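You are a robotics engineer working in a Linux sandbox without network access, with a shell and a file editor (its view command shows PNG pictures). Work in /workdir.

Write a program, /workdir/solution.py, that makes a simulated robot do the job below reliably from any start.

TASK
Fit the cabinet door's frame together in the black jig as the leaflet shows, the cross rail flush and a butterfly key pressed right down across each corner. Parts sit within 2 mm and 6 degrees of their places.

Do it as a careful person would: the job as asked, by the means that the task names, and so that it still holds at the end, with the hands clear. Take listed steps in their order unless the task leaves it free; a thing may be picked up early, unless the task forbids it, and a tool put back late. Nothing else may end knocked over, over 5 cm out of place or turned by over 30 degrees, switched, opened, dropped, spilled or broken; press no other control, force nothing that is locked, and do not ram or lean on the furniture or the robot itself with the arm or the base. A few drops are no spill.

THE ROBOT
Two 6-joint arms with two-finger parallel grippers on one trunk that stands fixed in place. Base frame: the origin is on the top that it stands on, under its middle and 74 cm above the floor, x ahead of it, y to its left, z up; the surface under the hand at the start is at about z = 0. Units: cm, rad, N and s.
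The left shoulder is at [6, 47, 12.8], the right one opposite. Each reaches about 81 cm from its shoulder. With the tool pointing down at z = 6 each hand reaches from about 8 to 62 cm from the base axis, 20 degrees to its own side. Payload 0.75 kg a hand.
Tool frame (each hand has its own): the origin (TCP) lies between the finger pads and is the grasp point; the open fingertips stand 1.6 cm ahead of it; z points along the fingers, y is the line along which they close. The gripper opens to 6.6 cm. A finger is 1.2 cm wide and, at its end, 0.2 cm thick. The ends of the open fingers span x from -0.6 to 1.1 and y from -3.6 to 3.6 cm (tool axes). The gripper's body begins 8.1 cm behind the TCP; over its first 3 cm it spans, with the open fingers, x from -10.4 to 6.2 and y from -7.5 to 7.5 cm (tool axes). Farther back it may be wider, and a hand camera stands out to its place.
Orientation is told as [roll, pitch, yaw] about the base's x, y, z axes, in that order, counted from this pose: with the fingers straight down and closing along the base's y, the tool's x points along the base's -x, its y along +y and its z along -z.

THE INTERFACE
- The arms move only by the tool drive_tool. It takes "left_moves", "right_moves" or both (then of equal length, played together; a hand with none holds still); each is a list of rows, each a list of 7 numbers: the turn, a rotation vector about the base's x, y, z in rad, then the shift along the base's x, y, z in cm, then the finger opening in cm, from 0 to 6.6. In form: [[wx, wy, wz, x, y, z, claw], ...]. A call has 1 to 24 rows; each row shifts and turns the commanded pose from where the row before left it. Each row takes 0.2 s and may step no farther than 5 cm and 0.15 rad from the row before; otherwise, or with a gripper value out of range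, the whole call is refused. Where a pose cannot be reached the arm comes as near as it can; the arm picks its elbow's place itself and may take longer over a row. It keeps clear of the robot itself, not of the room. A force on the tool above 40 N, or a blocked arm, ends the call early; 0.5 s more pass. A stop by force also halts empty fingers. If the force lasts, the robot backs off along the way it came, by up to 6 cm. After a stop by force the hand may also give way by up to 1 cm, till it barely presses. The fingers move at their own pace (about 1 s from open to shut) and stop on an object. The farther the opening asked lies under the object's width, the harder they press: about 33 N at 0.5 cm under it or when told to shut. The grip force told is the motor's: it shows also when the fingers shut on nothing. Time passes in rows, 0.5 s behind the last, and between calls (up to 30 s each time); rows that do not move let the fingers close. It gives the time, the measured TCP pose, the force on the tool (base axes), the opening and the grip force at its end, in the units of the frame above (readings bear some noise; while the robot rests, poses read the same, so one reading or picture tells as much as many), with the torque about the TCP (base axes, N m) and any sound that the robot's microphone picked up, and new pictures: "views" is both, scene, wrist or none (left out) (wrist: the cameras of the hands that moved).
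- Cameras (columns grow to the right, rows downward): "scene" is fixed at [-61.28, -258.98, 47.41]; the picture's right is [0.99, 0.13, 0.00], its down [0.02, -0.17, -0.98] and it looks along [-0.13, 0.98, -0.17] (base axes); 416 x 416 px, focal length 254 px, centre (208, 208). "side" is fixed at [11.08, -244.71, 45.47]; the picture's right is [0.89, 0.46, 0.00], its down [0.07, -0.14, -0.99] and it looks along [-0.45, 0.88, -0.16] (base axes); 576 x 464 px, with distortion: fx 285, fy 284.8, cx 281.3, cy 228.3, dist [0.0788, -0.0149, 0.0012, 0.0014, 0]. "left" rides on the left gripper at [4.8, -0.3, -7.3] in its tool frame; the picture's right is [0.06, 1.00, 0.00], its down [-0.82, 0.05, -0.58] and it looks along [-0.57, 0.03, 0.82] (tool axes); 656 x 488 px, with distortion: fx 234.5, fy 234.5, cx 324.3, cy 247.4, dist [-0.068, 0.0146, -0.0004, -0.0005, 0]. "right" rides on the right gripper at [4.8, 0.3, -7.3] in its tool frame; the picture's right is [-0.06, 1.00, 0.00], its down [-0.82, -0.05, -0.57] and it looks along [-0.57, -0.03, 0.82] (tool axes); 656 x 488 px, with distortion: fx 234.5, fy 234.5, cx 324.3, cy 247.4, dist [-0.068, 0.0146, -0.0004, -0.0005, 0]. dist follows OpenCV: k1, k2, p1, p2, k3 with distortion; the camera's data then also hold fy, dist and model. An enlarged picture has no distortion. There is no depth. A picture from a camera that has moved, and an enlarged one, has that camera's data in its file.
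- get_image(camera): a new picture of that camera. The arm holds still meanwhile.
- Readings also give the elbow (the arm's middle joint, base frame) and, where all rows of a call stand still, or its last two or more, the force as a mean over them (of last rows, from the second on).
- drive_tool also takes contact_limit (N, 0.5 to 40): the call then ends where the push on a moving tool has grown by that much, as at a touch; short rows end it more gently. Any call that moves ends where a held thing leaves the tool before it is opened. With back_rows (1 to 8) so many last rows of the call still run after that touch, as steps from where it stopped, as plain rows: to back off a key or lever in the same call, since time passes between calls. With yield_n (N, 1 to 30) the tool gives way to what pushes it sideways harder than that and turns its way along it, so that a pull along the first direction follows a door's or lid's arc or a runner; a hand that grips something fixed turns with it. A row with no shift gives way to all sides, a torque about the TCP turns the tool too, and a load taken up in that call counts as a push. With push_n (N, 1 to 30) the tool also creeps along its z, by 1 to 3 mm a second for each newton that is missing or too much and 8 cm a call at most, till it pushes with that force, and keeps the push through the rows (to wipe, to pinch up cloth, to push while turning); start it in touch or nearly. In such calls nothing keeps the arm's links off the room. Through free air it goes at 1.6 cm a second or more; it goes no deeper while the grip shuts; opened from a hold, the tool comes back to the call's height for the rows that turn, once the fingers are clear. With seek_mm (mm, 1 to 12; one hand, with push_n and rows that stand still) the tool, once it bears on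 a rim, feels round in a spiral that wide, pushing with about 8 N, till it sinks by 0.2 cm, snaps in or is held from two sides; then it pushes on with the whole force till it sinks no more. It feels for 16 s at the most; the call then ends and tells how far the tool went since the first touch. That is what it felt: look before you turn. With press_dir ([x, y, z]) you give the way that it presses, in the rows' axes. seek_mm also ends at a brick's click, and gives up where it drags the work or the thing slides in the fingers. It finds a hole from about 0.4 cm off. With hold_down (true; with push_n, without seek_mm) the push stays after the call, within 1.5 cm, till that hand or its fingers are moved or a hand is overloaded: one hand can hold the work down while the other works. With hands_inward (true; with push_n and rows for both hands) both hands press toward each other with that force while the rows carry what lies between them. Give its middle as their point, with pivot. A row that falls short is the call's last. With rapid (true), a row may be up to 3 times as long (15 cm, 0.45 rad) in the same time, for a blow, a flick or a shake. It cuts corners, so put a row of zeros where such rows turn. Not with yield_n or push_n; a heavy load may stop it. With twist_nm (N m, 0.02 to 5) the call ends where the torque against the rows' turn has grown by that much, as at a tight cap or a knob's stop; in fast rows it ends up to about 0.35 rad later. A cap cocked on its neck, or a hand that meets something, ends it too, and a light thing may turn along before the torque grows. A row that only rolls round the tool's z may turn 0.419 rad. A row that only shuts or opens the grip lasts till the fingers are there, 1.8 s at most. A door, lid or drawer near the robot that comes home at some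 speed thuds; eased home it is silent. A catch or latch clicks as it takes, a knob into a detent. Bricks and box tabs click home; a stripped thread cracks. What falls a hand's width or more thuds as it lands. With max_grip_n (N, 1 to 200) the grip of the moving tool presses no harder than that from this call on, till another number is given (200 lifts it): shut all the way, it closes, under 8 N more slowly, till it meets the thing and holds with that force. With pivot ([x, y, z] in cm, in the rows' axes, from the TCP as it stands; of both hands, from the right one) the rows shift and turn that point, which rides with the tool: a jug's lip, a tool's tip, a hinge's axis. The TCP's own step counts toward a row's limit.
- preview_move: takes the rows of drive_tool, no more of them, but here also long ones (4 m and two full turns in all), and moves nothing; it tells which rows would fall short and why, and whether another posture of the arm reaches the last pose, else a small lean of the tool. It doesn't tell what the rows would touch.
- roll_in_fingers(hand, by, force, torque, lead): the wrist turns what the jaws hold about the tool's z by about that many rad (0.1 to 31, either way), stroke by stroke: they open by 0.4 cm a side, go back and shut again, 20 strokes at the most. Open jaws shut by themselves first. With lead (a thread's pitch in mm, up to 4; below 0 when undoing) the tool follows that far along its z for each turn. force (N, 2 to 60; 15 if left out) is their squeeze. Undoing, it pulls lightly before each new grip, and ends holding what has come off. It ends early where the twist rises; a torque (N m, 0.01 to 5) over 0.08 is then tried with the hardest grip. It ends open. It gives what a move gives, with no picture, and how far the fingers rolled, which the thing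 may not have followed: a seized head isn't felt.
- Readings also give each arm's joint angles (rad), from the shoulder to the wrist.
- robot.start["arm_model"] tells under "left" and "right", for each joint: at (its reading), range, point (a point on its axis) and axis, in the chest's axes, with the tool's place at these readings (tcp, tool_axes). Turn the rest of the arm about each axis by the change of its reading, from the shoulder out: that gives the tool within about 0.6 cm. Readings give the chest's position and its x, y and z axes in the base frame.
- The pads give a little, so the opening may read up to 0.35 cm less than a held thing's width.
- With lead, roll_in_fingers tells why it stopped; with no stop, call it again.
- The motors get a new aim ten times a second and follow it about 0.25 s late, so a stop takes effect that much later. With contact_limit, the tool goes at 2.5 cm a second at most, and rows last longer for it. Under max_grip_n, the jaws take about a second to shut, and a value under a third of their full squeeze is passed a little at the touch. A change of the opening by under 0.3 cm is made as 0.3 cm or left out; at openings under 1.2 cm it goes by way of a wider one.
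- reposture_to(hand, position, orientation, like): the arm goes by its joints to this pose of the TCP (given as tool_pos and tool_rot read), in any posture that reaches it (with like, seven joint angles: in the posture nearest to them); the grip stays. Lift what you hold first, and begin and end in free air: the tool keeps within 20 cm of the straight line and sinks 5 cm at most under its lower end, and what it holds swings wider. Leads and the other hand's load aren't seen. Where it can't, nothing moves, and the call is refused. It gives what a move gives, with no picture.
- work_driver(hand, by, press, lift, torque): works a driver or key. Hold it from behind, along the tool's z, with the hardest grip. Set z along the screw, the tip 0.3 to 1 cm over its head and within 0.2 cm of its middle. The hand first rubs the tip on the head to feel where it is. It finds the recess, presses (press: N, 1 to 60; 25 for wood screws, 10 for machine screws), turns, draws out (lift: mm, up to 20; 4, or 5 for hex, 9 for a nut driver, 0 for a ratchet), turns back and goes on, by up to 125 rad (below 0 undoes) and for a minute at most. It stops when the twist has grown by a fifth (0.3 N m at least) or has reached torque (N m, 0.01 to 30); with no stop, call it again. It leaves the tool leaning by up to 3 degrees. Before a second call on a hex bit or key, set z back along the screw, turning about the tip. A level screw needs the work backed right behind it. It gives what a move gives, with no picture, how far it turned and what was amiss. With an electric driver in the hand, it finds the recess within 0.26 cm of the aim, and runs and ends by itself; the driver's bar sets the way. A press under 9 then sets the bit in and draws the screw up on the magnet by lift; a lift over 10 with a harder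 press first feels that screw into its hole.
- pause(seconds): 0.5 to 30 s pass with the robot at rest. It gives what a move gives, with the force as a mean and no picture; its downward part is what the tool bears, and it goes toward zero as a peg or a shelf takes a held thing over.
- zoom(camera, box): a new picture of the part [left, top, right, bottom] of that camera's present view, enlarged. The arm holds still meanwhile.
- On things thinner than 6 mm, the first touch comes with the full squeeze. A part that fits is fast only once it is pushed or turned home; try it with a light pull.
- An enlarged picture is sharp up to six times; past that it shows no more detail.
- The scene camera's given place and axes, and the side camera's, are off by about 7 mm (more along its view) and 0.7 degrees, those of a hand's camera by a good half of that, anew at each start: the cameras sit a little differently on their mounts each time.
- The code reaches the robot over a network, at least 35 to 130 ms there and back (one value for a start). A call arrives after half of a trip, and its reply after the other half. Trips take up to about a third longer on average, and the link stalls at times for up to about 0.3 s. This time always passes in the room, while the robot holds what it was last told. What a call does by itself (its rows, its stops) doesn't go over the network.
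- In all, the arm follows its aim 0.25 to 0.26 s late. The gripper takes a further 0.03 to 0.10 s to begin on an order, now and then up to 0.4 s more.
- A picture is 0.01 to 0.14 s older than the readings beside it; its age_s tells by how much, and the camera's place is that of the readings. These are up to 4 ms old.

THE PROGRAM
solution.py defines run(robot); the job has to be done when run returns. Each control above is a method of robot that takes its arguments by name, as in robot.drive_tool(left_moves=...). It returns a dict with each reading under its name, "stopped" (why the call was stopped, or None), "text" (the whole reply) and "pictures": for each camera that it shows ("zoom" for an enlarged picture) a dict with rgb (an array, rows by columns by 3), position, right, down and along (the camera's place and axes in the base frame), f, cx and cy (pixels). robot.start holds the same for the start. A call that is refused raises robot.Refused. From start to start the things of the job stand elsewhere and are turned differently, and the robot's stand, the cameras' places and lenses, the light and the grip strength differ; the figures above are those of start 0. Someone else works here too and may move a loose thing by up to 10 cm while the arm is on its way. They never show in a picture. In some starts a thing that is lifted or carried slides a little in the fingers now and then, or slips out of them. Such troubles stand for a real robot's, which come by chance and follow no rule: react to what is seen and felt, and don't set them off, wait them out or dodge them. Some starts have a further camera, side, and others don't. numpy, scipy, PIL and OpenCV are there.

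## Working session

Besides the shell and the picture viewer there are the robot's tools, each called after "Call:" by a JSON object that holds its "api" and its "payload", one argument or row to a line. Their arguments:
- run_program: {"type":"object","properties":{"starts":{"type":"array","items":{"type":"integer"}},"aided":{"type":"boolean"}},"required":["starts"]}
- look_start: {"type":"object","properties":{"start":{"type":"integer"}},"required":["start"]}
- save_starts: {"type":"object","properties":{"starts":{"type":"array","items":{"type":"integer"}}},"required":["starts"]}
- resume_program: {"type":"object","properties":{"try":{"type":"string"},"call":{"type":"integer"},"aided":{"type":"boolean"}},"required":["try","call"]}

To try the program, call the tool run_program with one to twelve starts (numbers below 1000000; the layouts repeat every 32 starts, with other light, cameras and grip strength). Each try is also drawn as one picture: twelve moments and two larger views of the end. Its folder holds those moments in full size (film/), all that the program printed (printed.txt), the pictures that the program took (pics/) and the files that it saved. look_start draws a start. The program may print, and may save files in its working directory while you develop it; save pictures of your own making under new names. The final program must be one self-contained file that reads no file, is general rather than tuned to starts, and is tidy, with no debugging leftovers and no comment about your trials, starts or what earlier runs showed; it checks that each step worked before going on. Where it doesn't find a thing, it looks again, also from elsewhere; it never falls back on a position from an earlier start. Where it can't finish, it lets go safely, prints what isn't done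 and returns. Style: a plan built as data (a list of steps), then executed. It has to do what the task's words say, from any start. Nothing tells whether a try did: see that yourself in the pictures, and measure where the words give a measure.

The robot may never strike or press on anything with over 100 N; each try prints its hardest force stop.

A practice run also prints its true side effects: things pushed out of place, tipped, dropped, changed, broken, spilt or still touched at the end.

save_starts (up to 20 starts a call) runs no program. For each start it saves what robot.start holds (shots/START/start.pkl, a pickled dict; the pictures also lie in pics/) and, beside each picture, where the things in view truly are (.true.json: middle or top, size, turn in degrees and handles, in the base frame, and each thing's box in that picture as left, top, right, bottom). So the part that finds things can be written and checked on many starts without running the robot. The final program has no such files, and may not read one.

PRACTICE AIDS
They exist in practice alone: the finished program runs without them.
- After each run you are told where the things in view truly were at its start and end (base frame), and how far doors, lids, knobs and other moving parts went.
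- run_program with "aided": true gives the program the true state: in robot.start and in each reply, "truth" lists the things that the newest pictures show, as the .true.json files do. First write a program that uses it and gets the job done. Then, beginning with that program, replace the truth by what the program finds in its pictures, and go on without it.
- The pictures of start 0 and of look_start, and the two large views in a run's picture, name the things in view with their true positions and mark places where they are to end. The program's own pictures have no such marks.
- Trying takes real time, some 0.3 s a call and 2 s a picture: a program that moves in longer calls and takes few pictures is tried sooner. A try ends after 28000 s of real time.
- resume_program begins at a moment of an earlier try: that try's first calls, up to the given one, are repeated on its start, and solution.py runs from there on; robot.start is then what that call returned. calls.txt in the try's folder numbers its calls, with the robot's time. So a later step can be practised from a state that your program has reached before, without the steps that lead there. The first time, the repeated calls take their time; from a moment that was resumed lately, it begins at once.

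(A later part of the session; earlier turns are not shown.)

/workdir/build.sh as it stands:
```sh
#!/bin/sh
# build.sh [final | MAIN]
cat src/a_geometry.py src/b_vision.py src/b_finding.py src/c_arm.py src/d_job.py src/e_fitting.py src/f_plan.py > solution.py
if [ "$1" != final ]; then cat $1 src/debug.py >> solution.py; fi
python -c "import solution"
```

Call:
{"api": "resume_program", "payload": {
  "try": "069_start1018",
  "call": 657,
  "aided": true
}}

```text
start 1018: the program ran to its end; ended at 1397 s after 197 calls; force stops 0; side effects: none; picture: runs/073_start1018/film.png
truly, at the start (base frame, cm): long maple rail middle [31.6, 20.5, 0.9], turned -7.0 degrees; long maple rail middle [36.5, 28.6, 0.9], turned 3.0 degrees; short maple side middle [23.1, -26.3, 0.9], turned -24.0 degrees; short maple side middle [34.2, -45.9, 0.9], turned -162.0 degrees; walnut cross rail middle [40.8, 40.4, 0.9], turned -71.0 degrees; walnut butterfly key middle [10.4, -34.9, 1.0], turned 104.0 degrees; walnut butterfly key middle [35.5, -32.0, 1.0], turned -69.0 degrees; walnut butterfly key middle [41.3, -26.1, 1.0], turned 28.0 degrees; walnut butterfly key middle [47.8, -29.8, 1.0], turned 94.0 degrees; cabinet door leaflet middle [57.2, -3.5, 13.3], turned -90.0 degrees
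truly, at the end (base frame, cm): long maple rail middle [38.5, -0.1, 2.4], turned 90.0 degrees; long maple rail middle [23.5, 0.0, 2.4], turned -90.0 degrees; short maple side middle [31.0, 11.0, 2.4], turned 180.0 degrees; short maple side middle [30.9, -11.0, 2.4], turned 0.0 degrees; walnut cross rail middle [31.0, 0.0, 2.4], turned 0.0 degrees; walnut butterfly key middle [23.6, -10.8, 3.1], turned 133.0 degrees; walnut butterfly key middle [23.7, 10.8, 3.1], turned -135.0 degrees; walnut butterfly key middle [38.3, 10.8, 3.1], turned -47.0 degrees; walnut butterfly key middle [38.3, -10.8, 3.1], turned -137.0 degrees; spindle knob middle [33.0, 66.0, 18.7], turned -90.0 degrees; clamping washer middle [33.0, 66.0, 17.0], turned -90.0 degrees; worn sanding sleeve middle [33.0, 66.0, 12.4], turned -90.0 degrees; new sanding sleeve middle [26.0, 48.5, 3.8], turned -90.0 degrees; cabinet door leaflet middle [57.2, -3.5, 13.3], turned -90.0 degrees; blue scrap tray middle [29.0, 88.5, 1.8], turned -90.0 degrees
[675] survey  tall 2 cal [18, 10]
[675] Setback in 'fit the near right key': no butterfly key is to be seen
[721] survey b tall 2 cal [18, 12]
b12/0 b11/0 The frame is fitted together.
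calls 825 real 234 s, cpu 92 s
```

```bash
cd /workdir && cat src/a_geometry.py
```

```text
"""Fit a cabinet door's frame together in its jig.

The jig's frame serves as the world: its origin is the middle of the jig's floor, x runs along the
door's short sides and y along its long rails. Lengths are in cm, angles in rad.

Both arms are first calibrated on the jig through their hand cameras. The parts are found in a top
view made of those cameras' pictures, and measured by fitting their edges.
"""
import contextlib
import itertools
from dataclasses import dataclass

import cv2
import numpy as np
from numpy.linalg import inv, norm
from scipy.optimize import least_squares
from scipy.spatial import ConvexHull
from scipy.spatial.transform import Rotation

UP = np.array([0.0, 0.0, 1.0])


class Trouble(Exception):
    """A step went wrong."""


class NoWay(Trouble):
    """An arm has not moved, for want of a way."""


# ---------------------------------------------------------------------------------------- poses

def pose(position=(0, 0, 0), turn=(0, 0, 0)):
    """4 x 4 pose from a position and a rotation vector, or a stack of poses from stacks."""
    position, turn = np.broadcast_arrays(np.array(position, float), np.array(turn, float))
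    result = np.zeros(position.shape[:-1] + (4, 4))
    turns = Rotation.from_rotvec(turn.reshape(-1, 3).copy()).as_matrix()
    result[..., :3, :3] = turns.reshape(position.shape + (3,))
    result[..., :3, 3] = position
    result[..., 3, 3] = 1
    return result


def level(x, y, z, yaw):
    return pose((x, y, z), UP * yaw)


def raised(frame, height):
    return pose(np.multiply.outer(height, UP)) @ frame


def rotvec(matrix):
    turns = Rotation.from_matrix(matrix[..., :3, :3].reshape(-1, 3, 3)).as_rotvec()
    return turns.reshape(matrix.shape[:-2] + (3,))


def twist(vector):
    return pose(vector[..., :3], vector[..., 3:])


def untwist(frame):
    return np.concatenate([frame[..., :3, 3], rotvec(frame)], -1)


def step_between(start, end):
    """Shift and turn from start to end, both along the axes in which the poses are given."""
    turn = rotvec(end[..., :3, :3] @ start[..., :3, :3].swapaxes(-1, -2))
    return np.concatenate([end[..., :3, 3] - start[..., :3, 3], turn], -1)


def apply(frame, points):
    return np.asarray(points) @ frame[..., :3, :3].swapaxes(-1, -2) + frame[..., None, :3, 3]


def unit(vectors):
    return vectors / np.maximum(norm(vectors, axis=-1, keepdims=True), 1e-9)


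def dot(a, b):
    return (a * b).sum(-1)


def wrap(angle):
    return (angle + np.pi) % (2 * np.pi) - np.pi


def yaw_of(frame):
    return np.arctan2(-frame[..., 0, 1], frame[..., 1, 1])


def tilt_of(frame):
    return np.arccos(np.clip(frame[..., 2, 2], -1, 1))


DOWN = pose(turn=(0, np.pi, 0))


# --------------------------------------------------------------------------------------- shapes

def block(corners):
    """A convex body as its bounding planes."""
    return np.unique(ConvexHull(corners).equations.round(6), axis=0)


def box(*values):
    """All combinations of the values given for each axis."""
    return list(itertools.product(*values))


def lattice(*ranges):
    """Points that fill a box."""
    return box(*(np.linspace(low, high, int((high - low) / 3) + 2) for low, high in ranges))


def circle(radius):
    angles = np.arange(16) * np.pi / 8
    return radius * np.c_[np.cos(angles), np.sin(angles)]


def upright(outline, bottom, top):
    return block([(*corner, z) for corner in outline for z in (bottom, top)])


def rectangle(xs, ys):
    return np.array([(xs[0], ys[0]), (xs[1], ys[0]), (xs[1], ys[1]), (xs[0], ys[1])])


def mirrored(outline):
    """Complete the half of an outline that has x > 0."""
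    outline = np.array(outline, float)
    return np.vstack([outline, outline[::-1] * (-1, 1)])


def ring(outline, z):
    """The sides of an outline at height z, anticlockwise: their ends and their normals."""
    corners = np.c_[np.reshape(outline, (-1, 2)), np.full(len(outline), z)]
    if np.cross(corners, np.roll(corners, -1, 0))[:, 2].sum() < 0:
        corners = corners[::-1]
    ends = np.roll(corners, -1, 0)
    return corners, ends, np.cross(unit(ends - corners), UP)


FACES = np.array([(0, 0, 1), (0, 0, -1), (0, 1, 0), (0, -1, 0)])  # that a part can lie on


class Shape:
    """Upright prisms (foot outline, top outline, bottom, top), kept as points along their edges,
    each with the normals of its two faces, and as convex blocks that hide and obstruct things.
    Of a dim shape, only the edges of the upper face show."""

    def __init__(self, prisms, bevel, spacing, pale=False, dim=False, blocks=None):
        edges = []
        for foot, head, bottom, top in prisms:
            edges += [(a, b, normal, UP) for a, b, normal in zip(*ring(head, top))]
            corners, ends, normals = ring(foot, bottom)
            for a, b, normal, before in zip(corners, ends, normals, np.roll(normals, 1, 0)):
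                edges.append((a, b, normal, -UP))
                if np.cross(before, normal)[2] > 0.6:
                    edges.append((a, a + (top - bottom) * UP, normal, before))
        samples = []
        for a, b, first, second in edges:
            count = int(norm(b - a) / spacing)
            for share in np.arange(1, count) / count:
                samples.append((a + share * (b - a), unit(b - a), first, second))
        self.points, self.along, self.first, self.second = np.array(samples).swapaxes(0, 1)
        self.tops = [np.array(head, float) for _, head, _, _ in prisms if len(head)]
        self.height = max(top for *_, top in prisms)
        self.bevel, self.pale, self.dim = bevel, pale, dim
        self.blocks = blocks or [upright(head, 0, self.height) for head in self.tops]

    def edges_from(self, eye, up):
        """Where the rounded edges appear from eye, the way across them, how far they face it,
        which bound the upper face, and where that, being better lit, is paler than the beyond."""
        sight, face = unit(eye - self.points), FACES[np.argmax(FACES @ (up + 0.3 * unit(eye)))]
        middle = self.first + self.second
        upper = np.where((self.first @ face > self.second @ face)[:, None], self.first, self.second)
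        seen = dot(upper, sight), dot(middle - upper, sight)
        across = unit(np.cross(self.along, sight))
        outward = across * np.sign(dot(across, middle))[:, None]
        bulge = np.where((np.minimum(*seen) > 0)[:, None], unit(middle), outward)
        core = self.points - self.bevel * middle / (1 + dot(self.first, self.second))[:, None]
        across[dot(across, middle - upper) < 0] *= -1
        return (core + self.bevel * bulge, across, np.maximum(*seen), upper @ face > 0.8,
                (upper @ up > 0.8) & (self.pale | (seen[1] > 0.1)))


THICKNESS, WIDTH, POCKET_FLOOR = 1.8, 4.0, 0.6
KEY_INSET = 2.2  # of a key's middle from the door's edges
DOOR_X, DOOR_Y = 19.0, 26.0
TABLE_Z = -1.5
BOARD = rectangle((-11.35, 11.35), (-14.85, 14.85))


def tumbled(turn):
    """A turn of a part about its middle."""
    return pose(UP * THICKNESS / 2, turn) @ pose(-UP * THICKNESS / 2)


def mitred_shape(length, socket):
    """A rail or side along x with its outer edge at -y and half a key pocket in each mitre."""
    half = WIDTH / 2
    tip, heel = (length / 2, -half), (length / 2 - WIDTH, half)
    along, inward = unit(np.array([-1.0, 1.0])), unit(np.array([-1.0, -1.0]))
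    pocket = [tip + (KEY_INSET * np.sqrt(2) + a) * along + b * inward
              for a, b in ((-0.49, 0), (-0.905, 1.535), (0.905, 1.535), (0.49, 0))]
    dovetail = [(0.855, half), (1.355, half - 2.01)] if socket else []
    top = mirrored([tip, *pocket, heel, *dovetail])
    return Shape([(mirrored([tip, heel]), top, 0, THICKNESS)], 0.05, 0.2, pale=True)


def cross_shape():
    """A bar along x with a dovetail on the upper half of each end."""
    bar = rectangle((-5.45, 5.45), (-1.29, 1.29))
    tail = np.array([(5.45, -0.78), (7.45, -1.29), (7.45, 1.29), (5.45, 0.78)])
    return Shape([(bar, mirrored([bar[1], *tail, bar[2]]), 0, THICKNESS),
                  *((foot, (), THICKNESS / 2, THICKNESS) for foot in (tail, -tail))],
                 0.04, 0.12, dim=True)


def key_shape():
    outline = [(1.5, -0.84), (1.5, 0.84), (0, 0.425), (-1.5, 0.84), (-1.5, -0.84), (0, -0.425)]
    return Shape([(outline, outline, 0, 2.0)], 0.05, 0.12)


def jig_shape():
    """Four corner stops and four square stops on a board."""
    corner = np.array([(9.55, 13.05), (5.31, 13.05), (5.31, 14.83),
                       (11.33, 14.83), (11.33, 8.81), (9.55, 8.81)])
    square = rectangle((3.08, 5.48), (6.58, 8.98))
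    solids = [box((5.31, 11.33), (13.05, 14.83), (0, 1.0)),
              box((9.55, 11.33), (8.81, 14.83), (0, 1.0)),
              box((3.08, 5.48), (6.58, 8.98), (0, 0.8))]
    prisms, blocks = [], [upright(BOARD, TABLE_Z, 0)]
    for signs in itertools.product((1, -1), repeat=2):
        prisms += [(corner * signs, corner * signs, 0, 1.0),
                   (square * signs, square * signs, 0, 0.8)]
        blocks += [block(np.multiply(solid, (*signs, 1))) for solid in solids]
    return Shape(prisms, 0.12, 0.3, pale=True, blocks=blocks)


JIG = jig_shape()
OVER_JIG = upright(BOARD, TABLE_Z, 5)
TABLE = upright(rectangle((-200, 200), (-200, 200)), -20, TABLE_Z)
SANDER = [upright(rectangle((-9.5, 14), (55, 79)), TABLE_Z, 8),  # the machine next to the jig
          upright(circle(3.5) + (2, 66), TABLE_Z, 19)]
FURNITURE = [TABLE, *SANDER, *JIG.blocks]


def placed_blocks(blocks, frame):
    return [planes @ inv(frame) for planes in blocks]


def flattened(blocks, factor):
    """The same blocks, for gaps in which the room above them counts so many times over."""
    return [planes * np.where(planes[:, 2:3] > 0.9, factor, 1) for planes in blocks]


def gaps_to(blocks, points):
    """For each block, a lower bound on each point's distance from it; below 0 inside."""
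    gaps = [(points @ planes[:, :3].T + planes[:, 3]).max(-1) for planes in blocks]
    return np.reshape(gaps, (len(blocks), *points.shape[:-1]))


def gap_to(blocks, points):
    return gaps_to(blocks, points).min(0, initial=np.inf)


def hidden_by(blocks, points, eye):
    """Which points have a block between them and the eye."""
    hidden = np.zeros(len(points), bool)
    for planes in blocks:
        here = points @ planes[:, :3].T + planes[:, 3]
        there = planes[:, :3] @ eye + planes[:, 3]
        crossing = here / np.where(here == there, 1e-9, here - there)
        enters = np.where(here > 0, np.where(there > 0, 2, crossing), 0).max(1)
        leaves = np.where((here <= 0) & (there > 0), crossing, 1).min(1)
        hidden |= (enters < leaves) & (leaves * norm(eye - points, axis=1) > 0.15)
    return hidden


def finger_corners(opening, side, margin=0.0):
    """One finger, in the tool's frame."""
    inner = opening / 2 - margin
    tip = box((-0.2 - margin, 0.9 + margin), (inner, opening / 2 + 0.2 + margin), [1.6 + margin])
    root = box((-1.4 - margin, 3.65 + margin), (inner, opening / 2 + 2.0 + margin), [-7.3])
    return np.array(tip + root) * (1, side, 1)


TIP = np.array([0.35, 0, 1.6])
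PALM = [lattice((-2.5, 4), (-7.5, 7.5), (-11, -7.5)),
        lattice((-10.4, 6.2), (-2.2, 2.2), (-13, -7.2)),
        lattice((-4, 4), (-4, 4), (-24, -16))]


def hand_blocks(opening):
    return [block(corners) for corners in (*PALM, *(finger_corners(opening, s) for s in (1, -1)))]


def hand_points(opening):
    """Points all over the hand, in the tool's frame."""
    fingers = np.array([finger_corners(opening, side) for side in (1, -1)])
    tips, roots = fingers[:, :4].reshape(-1, 3), fingers[:, 4:].reshape(-1, 3)
    shares = (0, 0.07, 0.15, 0.25, 0.4, 0.6, 0.8)
    return np.vstack(PALM + [tips + share * (roots - tips) for share in shares])
```

```bash
cd /workdir && cat src/c_arm.py
```

```text
# ------------------------------------------------------------------------------------------ arm

OPEN = 6.6
MOVING = [0, 1, 3, 4, 5, 6]  # of the seven joints in the readings
REACH = 45  # at which the shoulder's sag and friction are given; they grow with it
SAG = np.array([0, -0.018, -0.013, 0, 0, 0])  # a joint's lag under the arm's weight
SAG_GAIN = np.array([0.6, 0.9, 0.4, 0.4, 0.3, 0.4])
FRICTION = np.array([0.004, 0.011, 0.009, 0.002, 0.002, 0.002])  # a joint's lag behind its aim
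STIFFNESS = 25000  # of the big joints, in N cm per rad
MOST_TRIM = np.array([0.3, 0.3, 0, 0, 0, 0.03])  # by which the wrist is aimed past its goal
# Spread of the calibration: base shift and turn, joint offsets, camera shift and turn.
CALIBRATION_SPREAD = np.array([5, 5, 2, 0.003, 0.003, 0.3, 0.001, 0.02, 0.02, 0.07, 0.07, 0.07,
                               0.4, 0.4, 0.6, 0.01, 0.01, 0.01])
AMPLE_PLAY, LEAST_PLAY = 0.07, 0.02  # to a joint's limit: where the arm works, and on its way


def wrist_of(tool):
    return tool[..., :3, 3] - 20 * tool[..., :3, 2]


class Arm:
    """One arm: its kinematics, its calibration against the jig, and its moves."""

    def __init__(self, robot, side):
        self.robot, self.side = robot, side
        start = robot.start
        model, chest = start["arm_model"][side], np.array(start["chest position"])
        self.zero, self.limits = np.array(model["at"])[MOVING], np.array(model["range"])[MOVING]
        self.axes = unit(np.array(model["axis"])[MOVING])
        self.sense = np.sign(self.axes[0, 2])
        self.pivots = np.array(model["point"])[MOVING] + chest
        self.tool_at_zero = pose(model["tcp"] + chest, rotvec(np.transpose(model["tool_axes"])))
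        self.joints, self.opening = self.zero, OPEN
        self.read(start)
        self.aim, self.sag = self.joints, SAG.copy()
        self.trim, self.pushed, self.idle_force = np.zeros(6), 0.0, 0.0
        self.mount = inv(self.chain(self.joints)[0]) @ camera_pose(start["pictures"][side])
        self.base, self.calibration, self.sightings = np.eye(4), np.zeros(18), []
        self.mishaps = []  # poses of the tool at which something went wrong

    # Kinematics

    def chain(self, joints):
        """The tool's pose in the base frame as the robot reads it, and its Jacobian."""
        turns = pose(turn=self.axes * (joints - self.zero)[..., None])
        turns[..., :3, 3] = self.pivots - dot(turns[..., :3, :3], self.pivots[:, None])
        links = np.stack(list(itertools.accumulate(np.moveaxis(turns, -3, 0), np.matmul)), -3)
        axes = dot(links[..., :3, :3], self.axes[:, None])
        pivots = dot(links[..., :3, :3], self.pivots[:, None]) + links[..., :3, 3]
        tool = links[..., -1, :, :] @ self.tool_at_zero
        jacobian = np.concatenate([np.cross(axes, tool[..., None, :3, 3] - pivots), axes], -1)
        return tool, jacobian.swapaxes(-1, -2)

    def joints_for(self, target, joints):
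        """Invert the chain, starting from the joints given."""
        for _ in range(25):
            tool, jacobian = self.chain(joints)
            flipped = jacobian.swapaxes(-1, -2)
            change = np.linalg.solve(flipped @ jacobian + 1e-6 * np.eye(6),
                                     flipped @ step_between(tool, target)[..., None])[..., 0]
            joints = joints + change / np.maximum(1, abs(change).max(-1, keepdims=True) / 0.3)
            if abs(change).max() < 1e-6:
                break
        return joints

    def tool(self, joints=None, calibration=None):
        """The tool's true pose in the world."""
        joints = self.joints if joints is None else joints
        calibration = self.calibration if calibration is None else calibration
        return self.base @ twist(calibration[:6]) @ self.chain(joints + calibration[6:12])[0]

    def camera(self, joints, calibration=None):
        calibration = self.calibration if calibration is None else calibration
        return self.tool(joints, calibration) @ self.mount @ twist(calibration[12:])

    @property
    def origin(self):
        """The base frame in the world."""
        return self.base @ twist(self.calibration[:6])

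    @property
    def shoulder(self):
        return apply(self.origin, self.pivots[1])[0]

    @property
    def rest(self):
        """A pose of the tool that is high up and out of the other arm's way."""
        outwards = pose(self.pivots[1], 0.8 * np.sign(self.pivots[1, 1]) * UP)
        return self.origin @ outwards @ pose((27, 0, 19)) @ DOWN

    def solve(self, goals):
        """Joints for true poses of the tool, and the play that they leave to their limits."""
        targets = inv(self.origin) @ goals
        wrist = wrist_of(targets) - self.pivots[1]
        bearing = np.arctan2(wrist[..., 1], wrist[..., 0])
        seed = np.zeros(bearing.shape + (6,)) + (0, 0.3, 1.5, 0, 1.3, 0)
        seed[..., 0] = self.sense * bearing
        seed[..., 5] = self.sense * wrap(bearing - yaw_of(targets))
        joints = self.joints_for(targets, seed)
        reached = norm(step_between(self.chain(joints)[0], targets), axis=-1) < 0.01
        joints = joints - self.calibration[6:12]
        play = np.minimum(joints - self.limits[:, 0], self.limits[:, 1] - joints).min(-1)
        play = np.min([play, (joints[..., 2] - 0.4) / 3, (joints[..., 4] - 0.1) / 2], axis=0)
        return joints, np.where(reached, play, -1)

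    def learn(self, view, seen):
        """Recalibrate, given where the jig appears in a view. Like postures count the most."""
        covariance = inv(seen.information + np.diag([0.1] * 3 + [30] * 3))
        self.sightings.append((view.joints, inv(seen.frame) @ view.camera, covariance))
        joints, cameras, covariances = map(np.array, zip(*self.sightings))
        doubt = 0.01 + 0.05 * np.minimum(norm(joints - view.joints, axis=1), 1)
        floor = np.diag([1, 1, 1] + [0.003] * 3) * doubt[:, None, None] ** 2
        weights = inv(np.linalg.cholesky(covariances + floor))

        def misfit(calibration):
            errors = untwist(self.camera(joints, calibration) @ inv(cameras))
            return np.r_[dot(weights, errors[:, None]).ravel(), calibration / CALIBRATION_SPREAD]

        self.calibration = least_squares(misfit, self.calibration, x_scale=CALIBRATION_SPREAD,
                                         loss="soft_l1", f_scale=3).x
        view.refresh()

    # Readings and pictures

    def read(self, reply):
        turn = Rotation.from_euler("xyz", reply[self.side + "_tool_rot"]).as_rotvec()
        self.joints = self.joints_for(pose(reply[self.side + "_tool_pos"], turn) @ DOWN,
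                                      np.array(reply[self.side + "_joint angles"])[MOVING])
        self.width = reply[self.side + "_grip_width"]
        self.force = reply[self.side + "_contact_force"][2]

    @property
    def give(self):
        """By how much the tool yields to each newton from below."""
        return np.square(self.chain(self.joints)[1][2]).sum() / STIFFNESS

    @property
    def push(self):
        """How hard the tool bears down. Friction can feign that in the force as read and in the
        way that the tool has failed to make, so both have to tell of it."""
        return min(self.force - self.idle_force + 1, self.pushed / self.give)

    def look(self):
        view = View(self, self.robot.get_image(camera=self.side)["pictures"][self.side])
        self.joints = view.joints
        return view

    def zoom(self, view, points):
        """An enlarged picture of the part of a view that holds the points."""
        size = np.array(view.image.shape[1::-1])
        pixels = np.clip(view.project(points), 0, size)
        half = np.maximum(np.ptp(pixels, axis=0) / 2 + 10, size / 10)
        middle = np.clip((pixels.min(0) + pixels.max(0)) / 2, half, size - half)
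        corners = np.clip([middle - half, middle + half], 0, size).astype(int)
        reply = self.robot.zoom(camera=self.side, box=corners.ravel().tolist())
        return View(self, reply["pictures"]["zoom"])

    # Moves

    def drive(self, aims, **options):
        """Lead the joints' aims through a list."""
        tools = self.chain(np.vstack([self.aim, aims]))[0]
        rows = []
        for step in step_between(tools[:-1], tools[1:]):
            count = int(max(norm(step[:3]) / 4.5, norm(step[3:]) / 0.14)) + 1
            rows += [[*map(float, np.roll(step, 3) / count), float(self.opening)]] * count
        for first in range(0, len(rows), 24):
            moves = {self.side + "_moves": rows[first:first + 24]}
            reply = self.robot.drive_tool(**moves, **options)
            self.read(reply)
            if reply["stopped"] or "out of reach" in reply["text"]:
                self.aim = self.joints
                self.mishaps.append(self.tool(aims[-1]))
                raise Trouble(f"the {self.side} arm was stopped ({reply['stopped']})")
        self.aim = aims[-1]

    def take_command(self):
        """Give the arm a pose outright, so that the aim which rows count from is known."""
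        here, self.aim = self.chain(self.joints)[0], self.joints
        outwards = unit((here[:3, 3] - self.pivots[1]) * (1, 1, 0))
        for up, out in ((1, 0), (1, -2), (2, 2), (2, -6), (4, 4)):
            goal = pose(up * UP + out * outwards) @ here
            angles = Rotation.from_matrix((goal @ DOWN)[:3, :3]).as_euler("xyz")
            with contextlib.suppress(self.robot.Refused):
                self.read(self.robot.reposture_to(
                    hand=self.side, position=goal[:3, 3].tolist(), orientation=angles.tolist(),
                    like=np.insert(self.joints, 2, 0).tolist()))
                self.aim = self.joints_for(goal, self.joints)
                return

    def burden(self, joints):
        """By what factor the sag and the friction of each joint have grown."""
        burden = np.ones(joints.shape)
        burden[..., 1] = abs(self.chain(joints)[1][..., 2, 1]) / REACH
        return burden

    def follow(self, path, trend=0):
        """Go through free air along a list of joint values, leading each joint by its sag and its
        friction, ready to go on by trend. Where the joints end up tells more about the sag."""
        trail = np.vstack([self.joints, path])
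        lead = np.tanh((np.diff(trail, axis=0) + trend) / 0.002)
        burden = self.burden(path)
        aims = path + burden * (self.sag + FRICTION * lead)
        self.drive([*aims, aims[-1]])
        self.trim, self.pushed, self.idle_force = np.zeros(6), 0.0, np.clip(self.force, 0, 5)
        way = np.round(lead[-1]) * ((self.joints - trail[-2]) * lead[-1] > 0.001)
        lag = (self.aim - self.joints) / burden[-1] - self.sag
        lag -= np.where(way, way * FRICTION, np.clip(lag, -FRICTION, FRICTION))
        self.sag = np.clip(self.sag + SAG_GAIN * lag, SAG - 0.025, SAG + 0.025)

    def relax(self):
        """Take the strain out of the arm, so that it doesn't spring when it is set free."""
        self.drive([self.joints + self.burden(self.joints) * self.sag] * 2)

    def creep(self, miss, sink, wiggle=None):
        """A small step: down by sink, and sideways to make up for a miss. That is left to the
        wrist, which hardly sticks. A wiggle goes from there to either side and back. The way
        down that the tool fails to make adds up in pushed: it bears on something."""
        jacobian, height = self.chain(self.joints + self.calibration[6:12])[1], self.tool()[2, 3]

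        def by_wrist(step):
            wanted = (*step[:2] @ self.origin[:2, :2], step[5])
            return np.r_[0, 0, 0, np.linalg.solve(jacobian[[0, 1, 5], 3:], wanted)]

        self.trim = np.clip(self.trim + 0.5 * miss, -MOST_TRIM, MOST_TRIM)
        aim = np.r_[self.aim[:3], (self.joints + self.sag)[3:]] + by_wrist(miss + self.trim)
        aim += np.linalg.solve(jacobian, (0, 0, -sink - jacobian[2] @ (aim - self.aim), 0, 0, 0))
        if wiggle is None:
            self.drive([aim, aim])
        else:
            swings = (0.5, 1, 1, 0.5, 0, -0.5, -1, -1, -0.5, 0, 0)
            self.drive(aim + np.outer(swings, by_wrist(wiggle)))
        self.pushed = max(0, self.pushed + sink + self.tool()[2, 3] - height)

    def miss(self, goal, held):
        """The step that takes a frame which rides on the tool to a goal."""
        return step_between(self.tool() @ held, goal)

    def close_in(self, goal, held):
        """Come down most of the way to a goal below, which sets the sticky joints going."""
        for share in (0.7, 0.5):
            above = -self.miss(goal, held)[2]
            if above > 0.6:
                heights = share * above - np.array([0, 1.5])
                (here, below), play = self.solve(raised(goal, heights) @ inv(held))
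                if play.min() < 0:
                    raise NoWay(f"the {self.side} arm is at the end of its reach")
                self.follow(here[None], below - here)

    def lower(self, goal, held, within, lever):
        """Creep down to a goal, or to a touch just above it, and on until it is met sideways, also
        at a lever's distance."""
        for _ in range(16):
            miss = self.miss(goal, held)
            down = -miss[2] < (0.12 if self.push < 6 else 0.5)
            if down and np.hypot(norm(miss[:2]), lever * miss[5]) < within:
                break
            if self.push > 16:
                raise Trouble(f"something is under the {self.side} hand")
            self.creep(miss, 0 if down else min(-0.7 * miss[2], 0.4))

    def line(self, start, goal, pull=0.0):
        """Poses from start to goal that swing the wrist about the shoulder, drawn in by pull."""
        turned = np.diff(self.solve(np.array([start, goal]))[0], axis=0)[0] * self.sense
        wrists = wrist_of(np.array([start, goal])) - self.shoulder
        radii, bearings = np.hypot(*wrists.T[:2]), np.arctan2(wrists[:, 1], wrists[:, 0])
        swing, spin = turned[0], turned[0] - turned[5]
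        swing += wrap(bearings[1] - bearings[0] - swing)
        spin += wrap(yaw_of(goal) - yaw_of(start) - spin)
        lean = rotvec(level(0, 0, 0, -spin) @ goal @ inv(start))
        length = norm([swing * radii.mean(), np.ptp(radii) + 2 * abs(pull), np.ptp(wrists[:, 2])])
        count = int(max(length / 2.5, (abs(spin) + norm(lean)) / 0.1)) + 2
        share = np.arange(1, count + 1) / count
        share -= np.sin(2 * np.pi * share) / (4 * np.pi)
        radius = np.interp(share, (0, 1), radii) - pull * np.sin(np.pi * share)
        bearing = bearings[0] + swing * share
        frames = pose(turn=np.outer(share * spin, UP)) @ pose(turn=np.outer(share, lean)) @ start
        wrists = self.shoulder[:2] + radius[:, None] * np.c_[np.cos(bearing), np.sin(bearing)]
        frames[:, :2, 3] += wrists - wrist_of(frames)[:, :2]
        frames[:, 2, 3] = np.interp(share, (0, 1), (start[2, 3], goal[2, 3]))
        return frames

    def route(self, start, goal, points, obstacles, lowest):
        """Joints along a way that keeps points of the tool's frame off the obstacles, and between
        its ends above the height lowest, or None."""
        ends = np.array([start, goal])
        margins = np.minimum(0.8, gaps_to(obstacles, apply(ends, points)).min((1, 2)) - 0.1)
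        bottoms = apply(ends, points)[..., 2].min(1)
        for height, pull in itertools.product((lowest, 4, 10, 22), (0, 6, -6, 12, -12, 20)):
            stations = [start, *raised(ends, np.maximum(height - bottoms, 0)), goal]
            legs = [self.line(a, b, p) for a, b, p in zip(stations, stations[1:], (0, pull, 0))
                    if p or not np.allclose(a, b)]
            frames = np.vstack(legs or [[goal]])
            if all(gaps_to(obstacles, apply(frames, points)).min((1, 2)) > margins):
                path, play = self.solve(frames)
                if (play[len(play) // 4:].min() > 0 and play.min() > -0.5 and play[-1] > LEAST_PLAY
                        and abs(np.diff(path, axis=0)).max(initial=0) < 0.6):
                    return path
        return None

    def lift(self, height):
        """Go straight up, as far as the arm reaches."""
        path, play = self.solve(raised(self.tool(), np.linspace(0, height, int(height / 1.2) + 2)))
        self.follow(path[1:][play[1:] > -0.02] if play[1] > -0.02 else self.joints[None])

    def slide(self, goal):
        """Go straight to a pose nearby."""
        path, play = self.solve(self.line(self.tool(), goal))
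        if play.min() < -0.02:
            raise NoWay(f"the {self.side} arm is at the end of its reach")
        self.follow(path)

    def grip(self, opening):
        self.opening = opening
        try:
            self.drive([self.aim] * 2)
        except Trouble:
            self.take_command()

    def viewpoints(self, target, distance, turn, slant):
        """Poses within reach, turned from straight down, that show target. The first are those
        that lean outwards by slant."""
        away = target - self.shoulder
        lean, way = np.array(box(np.arange(0, 1.1, 0.1), (0, 1, -1, 2, -2, np.pi))).T
        heading = np.arctan2(away[1], away[0]) + way
        leans = pose(target, lean[:, None] * np.c_[np.sin(heading), -np.cos(heading), 0 * lean])
        goals = leans @ pose(turn=turn) @ DOWN @ pose((-2, 0, -distance))
        goals = goals[np.argsort(abs(lean - slant) + 0.15 * abs(way))]
        return goals[self.solve(goals)[1] > AMPLE_PLAY]
```

```bash
cd /workdir && ./build.sh final && awk 'length>100' solution.py; cp -r src tmp/src_074; cp solution.py tmp/final_074.py; md5sum solution.py; wc -l solution.py; grep -n "pickle\|open(\|truth" solution.py; python -m pyflakes solution.py 2>&1 | head
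```

```text
d84170c4345d2eabd2f68faa0a2ef1d3  solution.py
1726 solution.py
python3.13: No module named pyflakes
```

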